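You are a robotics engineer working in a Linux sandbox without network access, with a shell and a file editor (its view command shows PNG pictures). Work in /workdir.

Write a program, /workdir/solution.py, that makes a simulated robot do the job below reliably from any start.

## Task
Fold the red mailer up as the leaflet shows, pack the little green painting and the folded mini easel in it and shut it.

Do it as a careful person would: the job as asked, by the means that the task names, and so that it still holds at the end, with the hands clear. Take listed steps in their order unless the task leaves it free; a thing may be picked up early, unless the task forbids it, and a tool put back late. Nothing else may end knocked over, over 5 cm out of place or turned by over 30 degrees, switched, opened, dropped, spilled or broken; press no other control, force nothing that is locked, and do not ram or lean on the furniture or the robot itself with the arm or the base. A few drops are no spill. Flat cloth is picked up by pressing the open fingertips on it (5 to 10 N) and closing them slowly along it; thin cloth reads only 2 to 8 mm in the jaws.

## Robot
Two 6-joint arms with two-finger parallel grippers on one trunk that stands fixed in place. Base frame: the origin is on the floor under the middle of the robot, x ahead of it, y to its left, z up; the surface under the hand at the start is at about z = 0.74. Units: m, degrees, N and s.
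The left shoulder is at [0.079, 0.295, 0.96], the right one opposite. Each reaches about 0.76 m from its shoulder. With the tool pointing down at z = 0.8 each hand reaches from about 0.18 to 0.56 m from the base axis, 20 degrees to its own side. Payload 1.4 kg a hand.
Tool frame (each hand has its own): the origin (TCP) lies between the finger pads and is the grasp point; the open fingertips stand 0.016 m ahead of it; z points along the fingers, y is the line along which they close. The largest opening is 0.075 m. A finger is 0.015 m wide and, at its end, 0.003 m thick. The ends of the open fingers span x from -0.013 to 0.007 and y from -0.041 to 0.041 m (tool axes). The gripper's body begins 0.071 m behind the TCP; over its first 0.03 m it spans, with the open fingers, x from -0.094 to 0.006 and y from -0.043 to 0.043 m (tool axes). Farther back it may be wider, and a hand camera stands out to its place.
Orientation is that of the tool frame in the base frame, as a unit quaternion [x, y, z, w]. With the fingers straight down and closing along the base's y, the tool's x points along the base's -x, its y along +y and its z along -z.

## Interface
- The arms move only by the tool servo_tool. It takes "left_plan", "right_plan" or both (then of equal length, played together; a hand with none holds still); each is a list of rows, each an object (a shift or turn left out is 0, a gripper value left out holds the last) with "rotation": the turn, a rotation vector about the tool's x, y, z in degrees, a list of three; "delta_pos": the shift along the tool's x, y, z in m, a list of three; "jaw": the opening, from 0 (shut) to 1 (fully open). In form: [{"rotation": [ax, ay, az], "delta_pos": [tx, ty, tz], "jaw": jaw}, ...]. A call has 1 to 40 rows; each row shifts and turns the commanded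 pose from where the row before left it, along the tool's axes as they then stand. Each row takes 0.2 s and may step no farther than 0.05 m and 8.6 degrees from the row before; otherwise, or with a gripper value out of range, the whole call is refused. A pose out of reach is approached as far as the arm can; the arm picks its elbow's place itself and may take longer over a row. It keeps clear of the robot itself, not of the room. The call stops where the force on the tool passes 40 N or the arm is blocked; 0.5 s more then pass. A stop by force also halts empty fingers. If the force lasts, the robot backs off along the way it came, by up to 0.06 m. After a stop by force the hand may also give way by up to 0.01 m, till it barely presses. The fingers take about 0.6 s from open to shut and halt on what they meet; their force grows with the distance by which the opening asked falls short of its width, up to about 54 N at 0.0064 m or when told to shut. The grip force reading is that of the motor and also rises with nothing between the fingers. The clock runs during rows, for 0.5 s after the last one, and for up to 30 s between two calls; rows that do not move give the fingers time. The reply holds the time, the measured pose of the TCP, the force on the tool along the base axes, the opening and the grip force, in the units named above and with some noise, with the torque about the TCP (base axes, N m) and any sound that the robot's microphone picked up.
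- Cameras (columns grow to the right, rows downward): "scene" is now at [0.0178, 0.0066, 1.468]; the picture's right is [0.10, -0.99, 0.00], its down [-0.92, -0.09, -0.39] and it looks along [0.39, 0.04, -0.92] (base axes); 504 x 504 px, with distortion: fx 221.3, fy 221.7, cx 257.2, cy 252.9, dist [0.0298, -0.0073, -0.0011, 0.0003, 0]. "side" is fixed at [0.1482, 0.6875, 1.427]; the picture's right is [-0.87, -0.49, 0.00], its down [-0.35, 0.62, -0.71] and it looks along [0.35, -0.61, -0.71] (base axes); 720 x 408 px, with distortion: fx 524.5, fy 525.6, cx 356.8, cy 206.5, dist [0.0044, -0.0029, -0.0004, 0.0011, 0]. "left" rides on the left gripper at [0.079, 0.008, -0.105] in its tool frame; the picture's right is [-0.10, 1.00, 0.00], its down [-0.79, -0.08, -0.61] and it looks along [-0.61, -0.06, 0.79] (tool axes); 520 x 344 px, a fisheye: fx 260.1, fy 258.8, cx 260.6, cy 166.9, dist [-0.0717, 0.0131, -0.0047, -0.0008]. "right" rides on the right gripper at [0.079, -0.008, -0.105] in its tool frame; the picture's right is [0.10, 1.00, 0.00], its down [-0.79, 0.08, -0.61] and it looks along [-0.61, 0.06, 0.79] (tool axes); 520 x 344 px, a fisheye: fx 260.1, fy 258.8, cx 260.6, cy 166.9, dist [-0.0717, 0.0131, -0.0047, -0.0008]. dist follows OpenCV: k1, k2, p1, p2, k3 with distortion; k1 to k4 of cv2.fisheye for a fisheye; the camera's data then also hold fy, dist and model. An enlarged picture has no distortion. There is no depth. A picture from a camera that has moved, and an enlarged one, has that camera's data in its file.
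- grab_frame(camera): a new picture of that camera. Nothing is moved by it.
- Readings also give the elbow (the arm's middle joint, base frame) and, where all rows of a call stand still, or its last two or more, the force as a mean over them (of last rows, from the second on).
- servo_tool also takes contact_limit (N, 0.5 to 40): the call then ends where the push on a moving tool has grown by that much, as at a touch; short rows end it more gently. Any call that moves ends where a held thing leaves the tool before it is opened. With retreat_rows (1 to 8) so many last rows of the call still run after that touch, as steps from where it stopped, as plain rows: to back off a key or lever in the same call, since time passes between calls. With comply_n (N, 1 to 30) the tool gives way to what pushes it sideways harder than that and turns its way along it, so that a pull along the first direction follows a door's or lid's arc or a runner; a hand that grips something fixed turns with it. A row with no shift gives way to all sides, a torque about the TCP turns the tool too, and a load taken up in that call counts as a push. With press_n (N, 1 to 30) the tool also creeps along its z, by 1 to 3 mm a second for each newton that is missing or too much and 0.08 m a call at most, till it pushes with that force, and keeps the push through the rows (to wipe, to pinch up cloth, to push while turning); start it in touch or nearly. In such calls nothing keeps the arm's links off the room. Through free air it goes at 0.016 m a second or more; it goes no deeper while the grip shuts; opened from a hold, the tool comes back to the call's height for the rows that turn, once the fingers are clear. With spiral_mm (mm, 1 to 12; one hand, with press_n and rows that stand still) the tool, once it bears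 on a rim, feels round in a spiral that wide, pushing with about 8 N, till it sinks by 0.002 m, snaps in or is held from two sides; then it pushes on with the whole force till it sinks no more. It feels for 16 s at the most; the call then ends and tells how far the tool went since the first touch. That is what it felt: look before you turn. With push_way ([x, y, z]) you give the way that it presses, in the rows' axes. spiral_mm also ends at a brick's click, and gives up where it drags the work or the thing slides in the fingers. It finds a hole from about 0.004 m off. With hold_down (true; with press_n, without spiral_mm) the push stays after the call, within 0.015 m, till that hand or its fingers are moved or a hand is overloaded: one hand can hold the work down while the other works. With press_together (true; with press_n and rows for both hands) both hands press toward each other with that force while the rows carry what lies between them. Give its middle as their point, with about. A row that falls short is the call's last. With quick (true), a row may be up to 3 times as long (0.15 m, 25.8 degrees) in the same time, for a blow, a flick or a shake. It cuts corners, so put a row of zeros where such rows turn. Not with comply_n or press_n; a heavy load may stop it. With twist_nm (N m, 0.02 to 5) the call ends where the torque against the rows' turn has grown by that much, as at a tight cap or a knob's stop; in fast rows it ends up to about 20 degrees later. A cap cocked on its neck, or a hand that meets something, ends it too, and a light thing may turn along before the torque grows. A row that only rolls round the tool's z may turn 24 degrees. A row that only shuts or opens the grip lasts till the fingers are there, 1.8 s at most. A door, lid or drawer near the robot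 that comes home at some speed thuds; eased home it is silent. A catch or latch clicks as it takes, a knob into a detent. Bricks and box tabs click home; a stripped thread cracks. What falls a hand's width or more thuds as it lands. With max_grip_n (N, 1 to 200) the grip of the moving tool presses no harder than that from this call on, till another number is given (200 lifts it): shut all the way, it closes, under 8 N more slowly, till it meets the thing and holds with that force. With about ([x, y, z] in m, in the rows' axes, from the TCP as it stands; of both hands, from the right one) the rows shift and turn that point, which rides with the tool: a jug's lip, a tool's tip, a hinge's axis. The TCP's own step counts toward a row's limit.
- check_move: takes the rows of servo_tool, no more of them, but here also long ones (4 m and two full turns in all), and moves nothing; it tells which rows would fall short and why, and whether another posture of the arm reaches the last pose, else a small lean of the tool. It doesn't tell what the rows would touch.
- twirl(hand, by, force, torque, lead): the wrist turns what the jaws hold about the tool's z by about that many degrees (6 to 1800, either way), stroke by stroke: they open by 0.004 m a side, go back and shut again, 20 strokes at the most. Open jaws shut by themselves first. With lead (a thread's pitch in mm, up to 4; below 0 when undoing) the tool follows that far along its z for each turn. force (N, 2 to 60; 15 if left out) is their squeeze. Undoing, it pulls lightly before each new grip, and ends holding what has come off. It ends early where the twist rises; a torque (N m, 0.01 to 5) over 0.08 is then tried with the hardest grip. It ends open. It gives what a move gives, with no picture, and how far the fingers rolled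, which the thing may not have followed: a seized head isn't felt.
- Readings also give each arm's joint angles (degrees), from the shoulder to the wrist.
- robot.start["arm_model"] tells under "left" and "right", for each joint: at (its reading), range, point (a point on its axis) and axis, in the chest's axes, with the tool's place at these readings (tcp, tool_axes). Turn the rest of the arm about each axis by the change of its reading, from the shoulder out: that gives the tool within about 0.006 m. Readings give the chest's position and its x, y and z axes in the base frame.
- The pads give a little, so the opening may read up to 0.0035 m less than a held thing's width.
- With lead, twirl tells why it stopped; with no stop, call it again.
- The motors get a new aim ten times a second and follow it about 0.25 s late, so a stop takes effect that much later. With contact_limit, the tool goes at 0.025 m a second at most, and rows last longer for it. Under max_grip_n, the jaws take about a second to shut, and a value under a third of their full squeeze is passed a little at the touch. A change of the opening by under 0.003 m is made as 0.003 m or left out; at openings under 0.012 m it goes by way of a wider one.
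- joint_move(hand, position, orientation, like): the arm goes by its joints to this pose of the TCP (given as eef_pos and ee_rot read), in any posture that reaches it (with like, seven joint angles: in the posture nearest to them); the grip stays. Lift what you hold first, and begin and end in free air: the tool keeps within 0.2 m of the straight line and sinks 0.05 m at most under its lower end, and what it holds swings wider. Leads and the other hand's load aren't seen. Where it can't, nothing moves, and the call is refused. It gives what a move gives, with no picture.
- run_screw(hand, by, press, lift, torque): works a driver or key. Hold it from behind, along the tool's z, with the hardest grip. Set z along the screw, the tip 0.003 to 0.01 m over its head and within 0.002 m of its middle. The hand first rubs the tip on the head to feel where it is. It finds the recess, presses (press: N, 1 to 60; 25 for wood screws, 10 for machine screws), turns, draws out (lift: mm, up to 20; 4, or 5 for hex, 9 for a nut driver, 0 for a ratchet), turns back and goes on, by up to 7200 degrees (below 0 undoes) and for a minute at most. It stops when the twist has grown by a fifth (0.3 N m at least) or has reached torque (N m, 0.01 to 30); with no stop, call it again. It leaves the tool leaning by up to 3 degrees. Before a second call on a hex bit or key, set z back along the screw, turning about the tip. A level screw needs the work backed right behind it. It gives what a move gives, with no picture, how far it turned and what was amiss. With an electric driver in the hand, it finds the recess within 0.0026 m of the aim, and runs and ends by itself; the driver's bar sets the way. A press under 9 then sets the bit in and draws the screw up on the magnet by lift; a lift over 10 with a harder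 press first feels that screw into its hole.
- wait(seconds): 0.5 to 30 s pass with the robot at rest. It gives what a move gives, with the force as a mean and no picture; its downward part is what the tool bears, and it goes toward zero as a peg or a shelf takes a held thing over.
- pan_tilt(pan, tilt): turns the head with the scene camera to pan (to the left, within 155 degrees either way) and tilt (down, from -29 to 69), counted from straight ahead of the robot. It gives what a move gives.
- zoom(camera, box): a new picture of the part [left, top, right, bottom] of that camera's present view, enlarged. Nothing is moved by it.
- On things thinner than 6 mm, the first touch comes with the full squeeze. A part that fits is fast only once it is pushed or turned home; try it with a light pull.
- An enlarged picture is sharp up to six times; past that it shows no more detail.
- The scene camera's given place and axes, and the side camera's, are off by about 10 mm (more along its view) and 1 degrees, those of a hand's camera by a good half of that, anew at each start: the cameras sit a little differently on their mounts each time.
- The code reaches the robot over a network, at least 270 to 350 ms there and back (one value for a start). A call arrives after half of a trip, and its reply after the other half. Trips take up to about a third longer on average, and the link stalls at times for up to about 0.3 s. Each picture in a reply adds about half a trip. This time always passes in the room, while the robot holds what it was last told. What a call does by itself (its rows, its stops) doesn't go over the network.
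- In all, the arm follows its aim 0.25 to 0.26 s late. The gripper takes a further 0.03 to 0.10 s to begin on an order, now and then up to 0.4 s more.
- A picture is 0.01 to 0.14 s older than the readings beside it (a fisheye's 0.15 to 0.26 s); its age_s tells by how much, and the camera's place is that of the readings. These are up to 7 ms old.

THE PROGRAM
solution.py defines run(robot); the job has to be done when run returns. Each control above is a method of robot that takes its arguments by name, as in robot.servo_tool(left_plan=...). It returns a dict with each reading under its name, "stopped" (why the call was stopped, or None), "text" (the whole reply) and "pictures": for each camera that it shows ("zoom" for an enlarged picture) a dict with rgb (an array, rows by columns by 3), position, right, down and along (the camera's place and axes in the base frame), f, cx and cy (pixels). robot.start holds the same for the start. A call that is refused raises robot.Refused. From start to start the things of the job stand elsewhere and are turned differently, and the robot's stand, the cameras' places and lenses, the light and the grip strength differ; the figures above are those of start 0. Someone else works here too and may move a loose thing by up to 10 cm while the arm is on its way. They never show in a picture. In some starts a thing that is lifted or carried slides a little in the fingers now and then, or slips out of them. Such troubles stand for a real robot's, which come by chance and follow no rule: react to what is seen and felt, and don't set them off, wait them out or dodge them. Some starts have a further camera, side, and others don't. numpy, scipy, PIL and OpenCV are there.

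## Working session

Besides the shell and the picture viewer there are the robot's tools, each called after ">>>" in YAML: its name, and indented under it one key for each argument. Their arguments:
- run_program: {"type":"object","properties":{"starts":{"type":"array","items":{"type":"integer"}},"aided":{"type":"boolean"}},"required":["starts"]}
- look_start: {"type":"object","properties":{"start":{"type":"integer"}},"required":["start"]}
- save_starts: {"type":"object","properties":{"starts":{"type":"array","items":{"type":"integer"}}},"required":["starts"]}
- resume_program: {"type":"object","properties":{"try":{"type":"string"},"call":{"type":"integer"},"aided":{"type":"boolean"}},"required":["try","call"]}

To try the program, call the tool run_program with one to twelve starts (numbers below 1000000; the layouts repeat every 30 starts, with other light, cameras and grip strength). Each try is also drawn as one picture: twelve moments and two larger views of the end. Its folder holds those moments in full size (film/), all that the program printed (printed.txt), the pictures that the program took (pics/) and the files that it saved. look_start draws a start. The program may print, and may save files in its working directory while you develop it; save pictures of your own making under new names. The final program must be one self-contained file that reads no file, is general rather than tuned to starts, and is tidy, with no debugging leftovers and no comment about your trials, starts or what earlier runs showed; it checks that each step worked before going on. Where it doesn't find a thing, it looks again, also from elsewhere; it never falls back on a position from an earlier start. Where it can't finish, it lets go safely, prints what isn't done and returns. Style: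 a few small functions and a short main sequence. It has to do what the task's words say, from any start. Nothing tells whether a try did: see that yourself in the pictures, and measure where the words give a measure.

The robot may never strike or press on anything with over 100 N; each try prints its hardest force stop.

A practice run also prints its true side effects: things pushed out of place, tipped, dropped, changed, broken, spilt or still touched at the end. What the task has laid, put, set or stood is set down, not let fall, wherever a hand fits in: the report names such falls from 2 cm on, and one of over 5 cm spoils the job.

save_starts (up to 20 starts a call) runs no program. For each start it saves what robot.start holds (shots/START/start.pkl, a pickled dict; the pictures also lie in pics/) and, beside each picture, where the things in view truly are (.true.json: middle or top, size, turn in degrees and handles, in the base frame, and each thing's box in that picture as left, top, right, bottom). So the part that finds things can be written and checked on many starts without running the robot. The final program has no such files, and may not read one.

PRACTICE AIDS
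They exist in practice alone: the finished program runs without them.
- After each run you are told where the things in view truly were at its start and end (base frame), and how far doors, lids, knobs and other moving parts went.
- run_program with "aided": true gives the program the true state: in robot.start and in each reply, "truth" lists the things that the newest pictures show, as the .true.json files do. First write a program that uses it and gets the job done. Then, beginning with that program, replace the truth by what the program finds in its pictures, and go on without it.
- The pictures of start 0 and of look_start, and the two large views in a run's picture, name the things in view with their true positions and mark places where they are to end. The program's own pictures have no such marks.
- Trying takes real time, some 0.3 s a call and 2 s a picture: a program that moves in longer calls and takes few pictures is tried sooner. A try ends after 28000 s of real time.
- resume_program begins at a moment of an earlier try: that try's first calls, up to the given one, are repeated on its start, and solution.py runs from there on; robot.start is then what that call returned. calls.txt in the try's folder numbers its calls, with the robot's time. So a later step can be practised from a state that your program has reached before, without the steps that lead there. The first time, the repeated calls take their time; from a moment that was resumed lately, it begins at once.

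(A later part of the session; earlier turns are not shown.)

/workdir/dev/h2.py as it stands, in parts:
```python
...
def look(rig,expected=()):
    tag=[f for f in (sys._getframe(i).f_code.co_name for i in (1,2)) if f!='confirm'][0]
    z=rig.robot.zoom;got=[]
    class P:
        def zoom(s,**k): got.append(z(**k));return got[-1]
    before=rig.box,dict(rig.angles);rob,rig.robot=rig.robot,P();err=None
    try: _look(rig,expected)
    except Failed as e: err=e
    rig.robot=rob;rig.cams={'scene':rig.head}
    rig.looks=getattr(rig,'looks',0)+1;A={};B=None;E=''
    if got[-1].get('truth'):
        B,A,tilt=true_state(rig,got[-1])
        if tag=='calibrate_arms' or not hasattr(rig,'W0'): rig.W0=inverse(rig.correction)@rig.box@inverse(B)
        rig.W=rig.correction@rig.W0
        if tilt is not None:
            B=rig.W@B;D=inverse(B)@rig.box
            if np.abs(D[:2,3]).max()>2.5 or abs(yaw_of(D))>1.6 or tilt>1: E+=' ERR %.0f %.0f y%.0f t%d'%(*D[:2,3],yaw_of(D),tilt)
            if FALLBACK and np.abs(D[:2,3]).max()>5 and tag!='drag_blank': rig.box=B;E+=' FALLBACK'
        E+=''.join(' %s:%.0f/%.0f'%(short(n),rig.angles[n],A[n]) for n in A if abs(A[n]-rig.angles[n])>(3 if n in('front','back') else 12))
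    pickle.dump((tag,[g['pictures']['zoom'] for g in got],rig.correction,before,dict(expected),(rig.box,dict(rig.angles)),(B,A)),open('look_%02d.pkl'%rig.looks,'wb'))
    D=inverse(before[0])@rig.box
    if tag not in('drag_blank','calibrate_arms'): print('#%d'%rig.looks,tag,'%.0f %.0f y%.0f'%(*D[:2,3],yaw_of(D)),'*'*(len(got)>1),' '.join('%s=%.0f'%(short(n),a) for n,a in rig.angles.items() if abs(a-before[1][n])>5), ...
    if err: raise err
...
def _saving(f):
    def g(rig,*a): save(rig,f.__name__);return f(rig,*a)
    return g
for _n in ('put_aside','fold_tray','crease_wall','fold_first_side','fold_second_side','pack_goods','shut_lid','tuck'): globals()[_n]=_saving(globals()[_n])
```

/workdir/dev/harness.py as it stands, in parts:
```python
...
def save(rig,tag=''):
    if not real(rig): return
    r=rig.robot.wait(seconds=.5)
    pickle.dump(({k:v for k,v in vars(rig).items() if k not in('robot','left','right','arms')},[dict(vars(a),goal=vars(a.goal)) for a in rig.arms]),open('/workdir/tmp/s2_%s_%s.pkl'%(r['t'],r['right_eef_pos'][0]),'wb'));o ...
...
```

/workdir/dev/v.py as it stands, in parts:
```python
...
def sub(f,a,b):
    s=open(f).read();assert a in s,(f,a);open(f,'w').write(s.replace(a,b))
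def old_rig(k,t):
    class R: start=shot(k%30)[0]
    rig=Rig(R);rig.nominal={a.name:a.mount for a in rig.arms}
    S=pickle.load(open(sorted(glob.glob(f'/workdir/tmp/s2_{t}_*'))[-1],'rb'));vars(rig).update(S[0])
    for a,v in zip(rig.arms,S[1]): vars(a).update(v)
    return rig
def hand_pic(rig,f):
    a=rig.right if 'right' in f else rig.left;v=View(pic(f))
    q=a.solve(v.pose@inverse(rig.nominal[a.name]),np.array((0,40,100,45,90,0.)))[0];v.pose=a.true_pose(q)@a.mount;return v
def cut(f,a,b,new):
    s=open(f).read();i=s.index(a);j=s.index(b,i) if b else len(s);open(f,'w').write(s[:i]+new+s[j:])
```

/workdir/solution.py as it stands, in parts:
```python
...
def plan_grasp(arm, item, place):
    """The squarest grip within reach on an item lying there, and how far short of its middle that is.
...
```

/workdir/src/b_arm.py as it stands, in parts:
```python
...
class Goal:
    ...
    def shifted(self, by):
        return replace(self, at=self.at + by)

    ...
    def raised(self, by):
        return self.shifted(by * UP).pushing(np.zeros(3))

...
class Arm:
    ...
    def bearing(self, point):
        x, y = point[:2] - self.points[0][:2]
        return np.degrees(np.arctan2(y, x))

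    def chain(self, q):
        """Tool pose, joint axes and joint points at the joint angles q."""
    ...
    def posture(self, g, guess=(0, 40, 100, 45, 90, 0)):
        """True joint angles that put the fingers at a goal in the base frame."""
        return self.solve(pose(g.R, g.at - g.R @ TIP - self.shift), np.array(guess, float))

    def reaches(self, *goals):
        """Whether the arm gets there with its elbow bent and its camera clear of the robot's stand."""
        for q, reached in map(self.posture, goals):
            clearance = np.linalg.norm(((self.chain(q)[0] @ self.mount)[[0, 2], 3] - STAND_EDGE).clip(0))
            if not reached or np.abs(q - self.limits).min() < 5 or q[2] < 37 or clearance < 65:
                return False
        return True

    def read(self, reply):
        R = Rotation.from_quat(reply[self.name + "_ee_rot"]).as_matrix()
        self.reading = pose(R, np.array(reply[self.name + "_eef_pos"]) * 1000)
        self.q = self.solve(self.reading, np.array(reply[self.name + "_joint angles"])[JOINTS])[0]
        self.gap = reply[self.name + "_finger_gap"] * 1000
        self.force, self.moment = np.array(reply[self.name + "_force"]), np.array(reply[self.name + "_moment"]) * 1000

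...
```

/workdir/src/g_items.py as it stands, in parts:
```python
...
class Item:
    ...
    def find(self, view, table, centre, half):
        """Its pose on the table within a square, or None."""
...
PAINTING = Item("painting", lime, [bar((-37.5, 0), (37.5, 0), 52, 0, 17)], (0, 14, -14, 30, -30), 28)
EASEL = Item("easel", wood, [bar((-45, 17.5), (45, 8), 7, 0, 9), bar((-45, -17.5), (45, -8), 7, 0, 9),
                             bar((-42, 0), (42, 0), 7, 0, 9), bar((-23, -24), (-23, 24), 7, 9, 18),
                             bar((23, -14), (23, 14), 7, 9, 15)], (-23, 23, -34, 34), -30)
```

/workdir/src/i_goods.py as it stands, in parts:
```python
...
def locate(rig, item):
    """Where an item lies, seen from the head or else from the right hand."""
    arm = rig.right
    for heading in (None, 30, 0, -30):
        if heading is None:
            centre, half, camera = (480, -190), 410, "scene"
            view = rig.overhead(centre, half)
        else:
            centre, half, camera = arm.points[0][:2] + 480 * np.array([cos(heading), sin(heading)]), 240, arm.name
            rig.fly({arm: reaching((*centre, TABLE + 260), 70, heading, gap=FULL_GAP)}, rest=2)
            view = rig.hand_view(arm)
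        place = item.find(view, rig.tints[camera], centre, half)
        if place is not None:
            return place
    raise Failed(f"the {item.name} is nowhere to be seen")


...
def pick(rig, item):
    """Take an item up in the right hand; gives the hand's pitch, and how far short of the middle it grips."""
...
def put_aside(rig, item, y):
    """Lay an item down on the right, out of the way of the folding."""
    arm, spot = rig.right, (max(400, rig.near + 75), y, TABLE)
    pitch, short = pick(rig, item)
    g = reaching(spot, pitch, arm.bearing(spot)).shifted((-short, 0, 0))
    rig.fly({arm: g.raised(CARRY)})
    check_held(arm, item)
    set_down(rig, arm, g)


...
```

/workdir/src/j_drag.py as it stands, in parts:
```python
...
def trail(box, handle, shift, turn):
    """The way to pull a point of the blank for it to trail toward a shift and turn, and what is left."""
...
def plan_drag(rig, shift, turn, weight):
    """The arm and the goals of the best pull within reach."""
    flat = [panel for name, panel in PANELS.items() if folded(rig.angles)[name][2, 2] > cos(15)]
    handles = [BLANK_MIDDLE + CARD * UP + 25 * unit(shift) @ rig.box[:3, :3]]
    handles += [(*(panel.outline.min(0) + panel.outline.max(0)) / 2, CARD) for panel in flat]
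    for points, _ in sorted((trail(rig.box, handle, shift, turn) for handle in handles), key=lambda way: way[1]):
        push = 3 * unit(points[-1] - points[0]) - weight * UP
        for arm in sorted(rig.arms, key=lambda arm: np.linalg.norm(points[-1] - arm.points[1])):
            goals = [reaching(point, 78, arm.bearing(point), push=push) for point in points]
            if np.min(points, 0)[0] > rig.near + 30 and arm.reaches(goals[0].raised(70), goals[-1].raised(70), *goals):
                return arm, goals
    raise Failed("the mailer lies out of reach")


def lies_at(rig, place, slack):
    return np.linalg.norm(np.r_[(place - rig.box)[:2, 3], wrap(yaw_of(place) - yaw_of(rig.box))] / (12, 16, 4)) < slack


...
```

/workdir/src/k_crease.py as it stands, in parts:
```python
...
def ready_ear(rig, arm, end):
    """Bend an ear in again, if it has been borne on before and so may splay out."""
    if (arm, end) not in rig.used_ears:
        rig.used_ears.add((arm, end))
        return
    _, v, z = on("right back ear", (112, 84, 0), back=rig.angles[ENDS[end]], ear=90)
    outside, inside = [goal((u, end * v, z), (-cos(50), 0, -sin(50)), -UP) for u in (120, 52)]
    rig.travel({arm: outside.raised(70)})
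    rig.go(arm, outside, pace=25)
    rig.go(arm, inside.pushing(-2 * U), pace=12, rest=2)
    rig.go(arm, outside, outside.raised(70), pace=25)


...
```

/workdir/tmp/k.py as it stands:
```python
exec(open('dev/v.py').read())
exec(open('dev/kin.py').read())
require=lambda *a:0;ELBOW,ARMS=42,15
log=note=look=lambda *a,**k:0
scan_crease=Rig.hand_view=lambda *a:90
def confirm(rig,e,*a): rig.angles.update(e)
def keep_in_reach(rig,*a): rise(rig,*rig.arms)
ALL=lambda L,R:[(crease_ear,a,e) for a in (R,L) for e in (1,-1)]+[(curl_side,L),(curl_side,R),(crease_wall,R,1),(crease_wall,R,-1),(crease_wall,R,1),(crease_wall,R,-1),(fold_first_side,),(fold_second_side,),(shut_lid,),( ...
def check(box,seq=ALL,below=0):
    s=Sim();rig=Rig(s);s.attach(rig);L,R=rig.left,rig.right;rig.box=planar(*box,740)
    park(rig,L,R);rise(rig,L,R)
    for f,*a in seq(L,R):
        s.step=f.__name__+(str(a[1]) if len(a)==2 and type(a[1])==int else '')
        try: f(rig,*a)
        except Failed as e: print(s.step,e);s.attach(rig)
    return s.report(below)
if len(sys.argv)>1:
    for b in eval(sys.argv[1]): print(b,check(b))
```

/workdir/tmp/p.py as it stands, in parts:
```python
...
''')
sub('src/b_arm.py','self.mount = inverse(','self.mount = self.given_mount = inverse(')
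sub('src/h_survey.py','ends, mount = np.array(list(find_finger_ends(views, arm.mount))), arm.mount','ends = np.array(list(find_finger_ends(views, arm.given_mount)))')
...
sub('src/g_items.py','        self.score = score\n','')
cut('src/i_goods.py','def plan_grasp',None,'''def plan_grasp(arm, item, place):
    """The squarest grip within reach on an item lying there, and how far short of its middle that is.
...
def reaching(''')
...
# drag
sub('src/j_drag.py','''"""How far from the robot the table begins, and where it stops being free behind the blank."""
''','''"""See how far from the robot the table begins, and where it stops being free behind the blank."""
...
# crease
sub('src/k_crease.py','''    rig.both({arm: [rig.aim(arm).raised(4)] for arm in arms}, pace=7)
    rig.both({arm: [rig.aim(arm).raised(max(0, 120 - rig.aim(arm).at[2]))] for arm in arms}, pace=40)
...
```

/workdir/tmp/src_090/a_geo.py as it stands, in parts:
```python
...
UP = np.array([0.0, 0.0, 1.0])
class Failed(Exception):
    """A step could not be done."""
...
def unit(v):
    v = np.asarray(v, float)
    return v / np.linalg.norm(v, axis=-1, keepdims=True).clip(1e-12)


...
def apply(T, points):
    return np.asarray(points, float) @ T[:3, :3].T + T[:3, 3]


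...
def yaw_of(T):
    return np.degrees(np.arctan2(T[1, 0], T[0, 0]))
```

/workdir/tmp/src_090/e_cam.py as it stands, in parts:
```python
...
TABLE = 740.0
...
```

View /workdir/tmp/a.png

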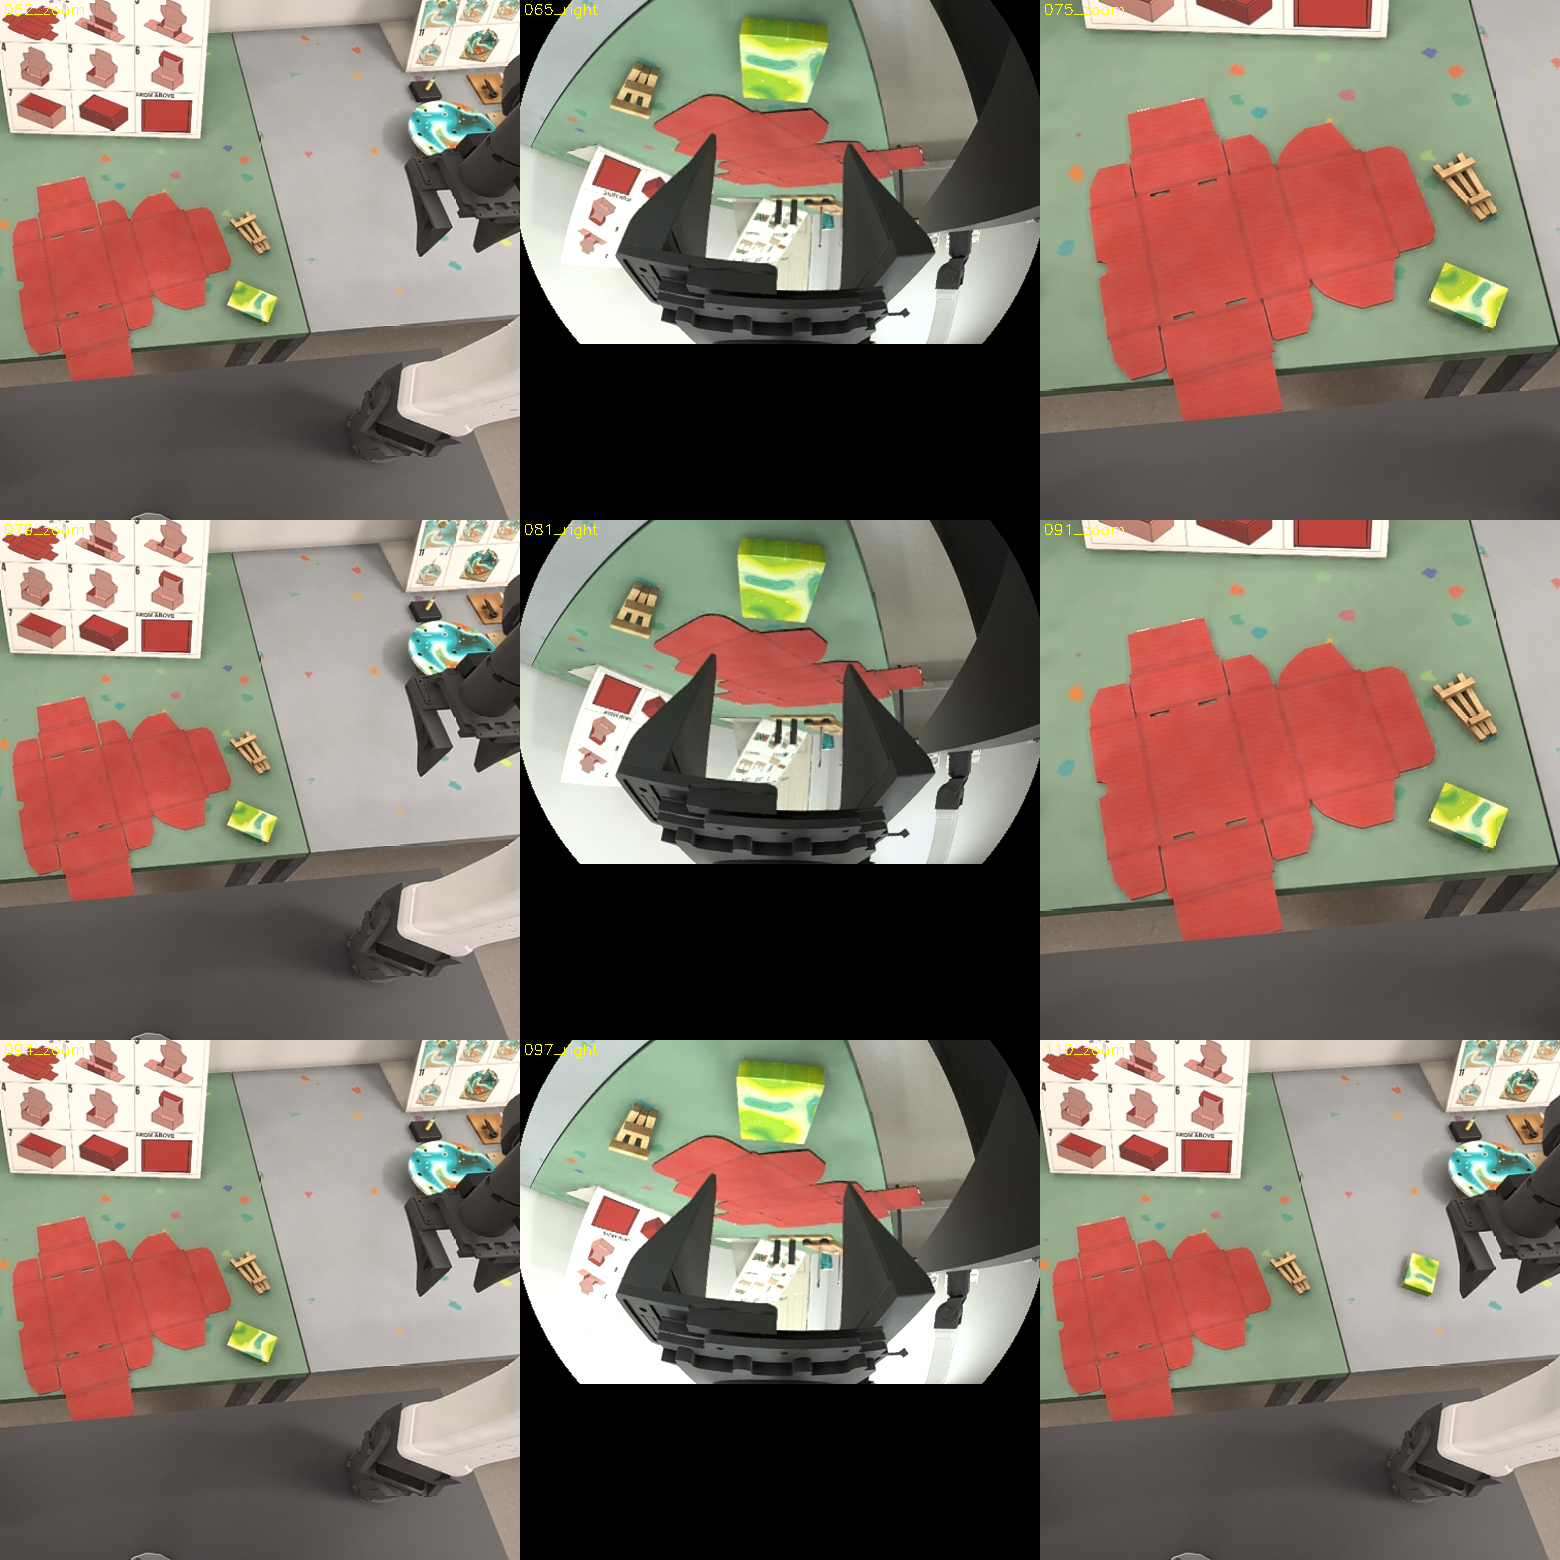

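```bash
cd /workdir && cat runs/091_start47/saved.txt runs/091_start34/saved.txt; cat > tmp/x.py <<'E'
exec(open('/workdir/dev/v.py').read())
for k,t,f,it in ((47,'96.6','065',PAINTING),(34,None,'081',EASEL),(34,None,'065',PAINTING),(35,None,None,PAINTING)):
    d=f'/workdir/runs/091_start{k}'
    t=t or open(d+'/saved.txt').read().split()[2]
    rig=old_rig(k,t);fs=sorted(glob.glob(d+'/pics/*_right.png'))
    v=hand_pic(rig,d+f'/pics/{f}_right.png' if f else fs[9]);a=rig.right
    c=apply(v.pose,(0,0,150));place=it.find(v,rig.tints['right'],c,160)
    g,short=plan_grasp(a,it,place);q=a.posture(g)[0];T,ax,pts=a.chain(q)
    pitch=np.degrees(np.arcsin(-g.R[2, 2]))
    print(k,it.name,place[:3,3],yaw_of(place),'pitch',pitch,'q',q,'cam',(T@a.mount)[:3,3],'wrist',pts[3:],'near',rig.near,'off',a.offsets,a.shift)
    spot=(max(400,rig.near+75),-480 if it is PAINTING else -390,TABLE);g=reaching(spot,pitch,a.bearing(spot)).shifted((-short,0,0));q=a.posture(g)[0];T,ax,pts=a.chain(q);print('   down',q,(T@a.mount)[:3,3])
E
python3 tmp/x.py; ls runs/091_start34/film
```

```text
SAVED put_aside 96.6
SAVED put_aside 121.1
SAVED put_aside 145.6
SAVED put_aside 174.2
SAVED fold_tray 390.0
SAVED crease_wall 647.6
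SAVED put_aside 94.1
SAVED put_aside 120.7
SAVED put_aside 160.0
SAVED fold_tray 336.8
SAVED crease_wall 561.7
47 painting [ 282.5 -204.2  740. ] 56.0 pitch 53.0 q [  9.1  11.1 160.4 -13.9  59.7 -50.8] cam [ 232.8 -331.   795.5] wrist [[ 224.  -273.5  985.7]
 [ 288.  -263.3  932.3]
 [ 260.5 -249.7  889.1]] near 216.0 off [ 0.9  0.1  0.4  3.   1.7 -1.2] [ 2.2  1.2 -1.6]
   down [-28.3  27.5 136.  -20.5  89.8  -0.3] [ 275.8 -425.3  795.5]
34 easel [676.6 -39.5 740. ] 12.0 pitch 48.00000000000001 q [25.1 71.1 51.9 15.8 98.8  9.8] cam [511.3 -77.5 779.8] wrist [[520.  -84.  962.4]
 [591.  -50.6 932.8]
 [587.2 -58.3 880.6]] near 272.0 off [ 1.   1.  -0.   1.7  1.8 -0.5] [7.1 1.3 2.1]
   down [-17.   22.2 155.7 -39.9  88.6  -1.6] [ 234.5 -358.4  779.8]
34 painting [ 407.1 -174.   740. ] 144.0 pitch 53.0 q [ 30.3  31.  126.    6.2 123.4  61.2] cam [288.9 -98.2 791.8] wrist [[ 325.1 -145.1  984.4]
 [ 376.3 -115.3  925. ]
 [ 360.8 -146.8  885.3]] near 272.0 off [ 1.   1.  -0.   1.7  1.8 -0.5] [7.1 1.3 2.1]
   down [-28.8  27.8 137.1 -21.9  89.5  -0.7] [ 272.1 -420.6  791.8]
35 painting [289.1 -11.7 740. ] 44.0 pitch 53.0 q [ 50.4  26.8 139.  -22.8  87.8  -2.9] cam [ 227.7 -111.5  794.3] wrist [[ 224.1 -101.5  972.7]
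 [ 272.6  -42.9  937.2]
 [ 265.   -50.   885.3]] near 316.0 off [-1.5  0.6  0.4  0.6 -1.1 -1.7] [-4.5 -0.9  2.1]
   down [-27.4  28.9 134.8 -20.7  90.3   0.4] [ 295.5 -428.1  794.3]
00_0s.png
01_19s.png
02_53s.png
03_88s.png
04_116s.png
05_152s.png
06_194s.png
07_242s.png
08_303s.png
09_399s.png
10_496s.png
11_599s.png
```

```bash
cd /workdir && grep -n "l8\|r8\|r1[0-9]\|l1[0-9]" runs/091_start31/printed.txt | cut -c1-100; cat > tmp/x.py <<'E'
exec(open('/workdir/dev/v.py').read())
sub('src/k_crease.py','''    if (arm, end) not in rig.used_ears:
        rig.used_ears.add((arm, end))''','''    if (arm.name, end) not in rig.used_ears:
        rig.used_ears.add((arm.name, end))''')
sub('src/b_arm.py','q[2] < 37 or','not 37 < q[2] < 147 or')
sub('src/b_arm.py','with its elbow bent and its camera clear',"with its elbow neither straight nor folded, and its camera clear")
sub('src/i_goods.py','''    arm, spot = rig.right, (max(400, rig.near + 75), y, TABLE)
    pitch, short = pick(rig, item)
    g = reaching(spot, pitch, arm.bearing(spot)).shifted((-short, 0, 0))
''','''    arm = rig.right
    pitch, short = pick(rig, item)
    for x in max(400, rig.near + 75) + np.arange(0, 61, 15):
        g = reaching((x - short, y, TABLE), pitch, arm.bearing((x, y)))
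        if arm.reaches(g):
            break
''')
cut('src/j_drag.py','    for points, _ in sorted','def lies_at','''    for share, pitch in ((1, 78), (1, 62), (0.5, 78), (0.5, 62)):
        ways = [trail(rig.box, handle, share * shift, share * turn) for handle in handles]
        for points, _ in sorted(ways, key=lambda way: way[1]):
            push = 3 * unit(points[-1] - points[0]) - weight * UP
            for arm in sorted(rig.arms, key=lambda arm: np.linalg.norm(points[-1] - arm.points[1])):
                goals = [reaching(point, pitch, arm.bearing(point), push=push) for point in points]
                if np.min(points, 0)[0] > rig.near + 30 and arm.reaches(goals[0].raised(70), goals[-1].raised(70), *goals):
                    return arm, goals
    raise Failed("the mailer lies out of reach")


''')
sub('dev/h2.py',"tag=[f for f in (sys._getframe(i).f_code.co_name for i in (1,2)) if f!='confirm'][0]","tag=sys._getframe(1).f_code.co_name;tag=sys._getframe(2).f_code.co_name if tag=='confirm' else tag")
sub('dev/h2.py',"    def g(rig,*a): save(rig,f.__name__);return f(rig,*a)","    def g(rig,*a):\n        try: save(rig,f.__name__)\n        except Exception as e: print('save',e)\n        return f(rig,*a)")
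E
python3 tmp/x.py; cat tmp/k2.py; timeout 500 python3 tmp/k2.py | cut -c1-200
```

```text
6:r8:129 #4 look 86 42 y-0 *   | g 75 75 f 13 1
7:l8:66 #5 look 2 12 y-4    | g 75 75 f 2 10
8:r8:55 #6 look -11 -31 y-10    | g 75 75 f 9 1
9:l8:38 #7 look 0 9 y-3    | g 75 75 f 2 6
10:l8:25 #8 look 1 4 y-2    | g 75 74 f 1 4
11:l8:19 #9 look 1 2 y-1    | g 75 75 f 1 4
12:l10:17 #10 look -0 2 y-1    | g 75 75 f 1 6
13:l10:14 #11 look -1 8 y-3    | g 75 75 f 1 11
import sys;sys.argv=sys.argv[:1];exec(open('tmp/k.py').read())
for k in range(30):
    st,T=shot(k);s=Sim();rig=Rig(s);s.attach(rig);rig.box=planar(400,10,-91,740);out=''
    for item,n,y in ((PAINTING,'little green painting',-480),(EASEL,'folded mini easel',-390)):
        t=T.get(n)
        if not t: continue
        P=planar(*np.array(t['centre'][:2])*1000,t['yaw']+90,740);locate=lambda *a:P;item.find=lambda *a:P;rig.tints={'right':0}
        try:
            g,sh=plan_grasp(rig.right,item,P);out+=' %s short %.0f p%.0f ask %.0f'%(n[-5:],sh,np.degrees(np.arcsin(-g.R[2,2])),wrap(np.degrees(np.arctan2(g.R[1,2],g.R[0,2]))-yaw_of(P),180))+(' hold %.0f'%apply(inverse(P),g.at)[0])
            s.step='aside';put_aside(rig,item,y)
            P=planar(400,y,rig.right.bearing(np.array([400,y]))+180*(k%2),740);s.step='pack';pack(rig,item)
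        except Failed as e: out+=' FAIL %s'%e
    print(k,out,s.report())
0  nting short 0 p53 ask -0 hold 5 easel short 23 p66 ask 0 hold -18 
1  nting short -0 p53 ask 0 hold -5 easel short -23 p49 ask 0 hold -28 
2  nting short 0 p53 ask 0 hold 5 easel short 23 p66 ask 0 hold -18 
3  nting short -0 p53 ask -10 hold -5 easel short -23 p49 ask -30 hold -27 
4  nting short 0 p53 ask 0 hold 5 easel short 23 p48 ask 0 hold -19 aside.relbow=-1(54,266,36)
5  nting short 0 p53 ask 10 hold 5 easel short 23 p66 ask 0 hold -18 aside.rstand=-2(166,-65,34)
6  nting short -0 p53 ask -50 hold -3 easel short 23 p66 ask 0 hold -18 aside.rstand=-3(190,-70,1)
7  nting short -0 p53 ask 0 hold -5 easel short 23 p66 ask 0 hold -18 
8  nting short 0 p53 ask 10 hold 5 easel short -23 p49 ask -10 hold -27 aside.relbow=-6(77,260,37)
9  nting short -0 p53 ask 0 hold -5 easel short -23 p49 ask 0 hold -28 
10  nting short -0 p53 ask 0 hold -5 easel short 23 p48 ask 50 hold -20 
11  nting short 0 p53 ask 30 hold 4 easel short 23 p66 ask 0 hold -18 aside.relbow=-2(160,268,37)
12  nting short -0 p53 ask 0 hold -5 easel short 23 p66 ask 0 hold -18 
13  nting short 0 p53 ask 0 hold 5 easel short -23 p49 ask 0 hold -28 
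14  nting short -0 p53 ask 0 hold -5 easel short 23 p66 ask 0 hold -18 
15  nting short -0 p53 ask 0 hold -5 easel short 23 p66 ask 0 hold -18 
16  nting short -0 p53 ask -10 hold -5 easel short -23 p49 ask 0 hold -28 
17  nting short 0 p53 ask 30 hold 4 easel short -23 p49 ask 0 hold -28 
18  nting short 0 p53 ask 0 hold 5 easel short -23 p49 ask 0 hold -28 
19  nting short -0 p53 ask 0 hold -5 easel short 23 p48 ask 30 hold -19 aside.relbow=-2(100,249,37)
20  nting short -0 p53 ask 0 hold -5 easel short 23 p66 ask 0 hold -18 
21  nting short 30 p48 ask 0 hold -26 easel short -23 p49 ask 0 hold -28 aside.relbow=-4(20,253,36)
22  nting short 0 p53 ask -10 hold 5 easel short 23 p66 ask 0 hold -18 aside.rstand=-9(-56,-69,0)
23  nting short 0 p53 ask 0 hold 5 easel short -23 p49 ask 0 hold -28 
24  nting short 0 p53 ask 0 hold 5 easel short 23 p66 ask 0 hold -18 
25  nting short 0 p53 ask 0 hold 5 easel short -23 p49 ask -30 hold -27 aside.relbow=-2(97,237,37)
26  nting short 0 p53 ask 0 hold 5 easel short -23 p49 ask 0 hold -28 
27  nting short 0 p53 ask 0 hold 5 easel short 23 p55 ask 0 hold -18 aside.relbow=-6(10,206,36)
28  nting short -0 p53 ask 0 hold -5 easel short -23 p49 ask 0 hold -28 
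29  nting short -0 p53 ask 0 hold -5 easel short 23 p55 ask -30 hold -19 aside.relbow=-0(324,267,38)
```

```bash
cd /workdir && ./mk2 dev/h2.py && python3 tmp/k.py "[(395,10,-91)]" | tail -3
```

```text
(395, 10, -91) 
```

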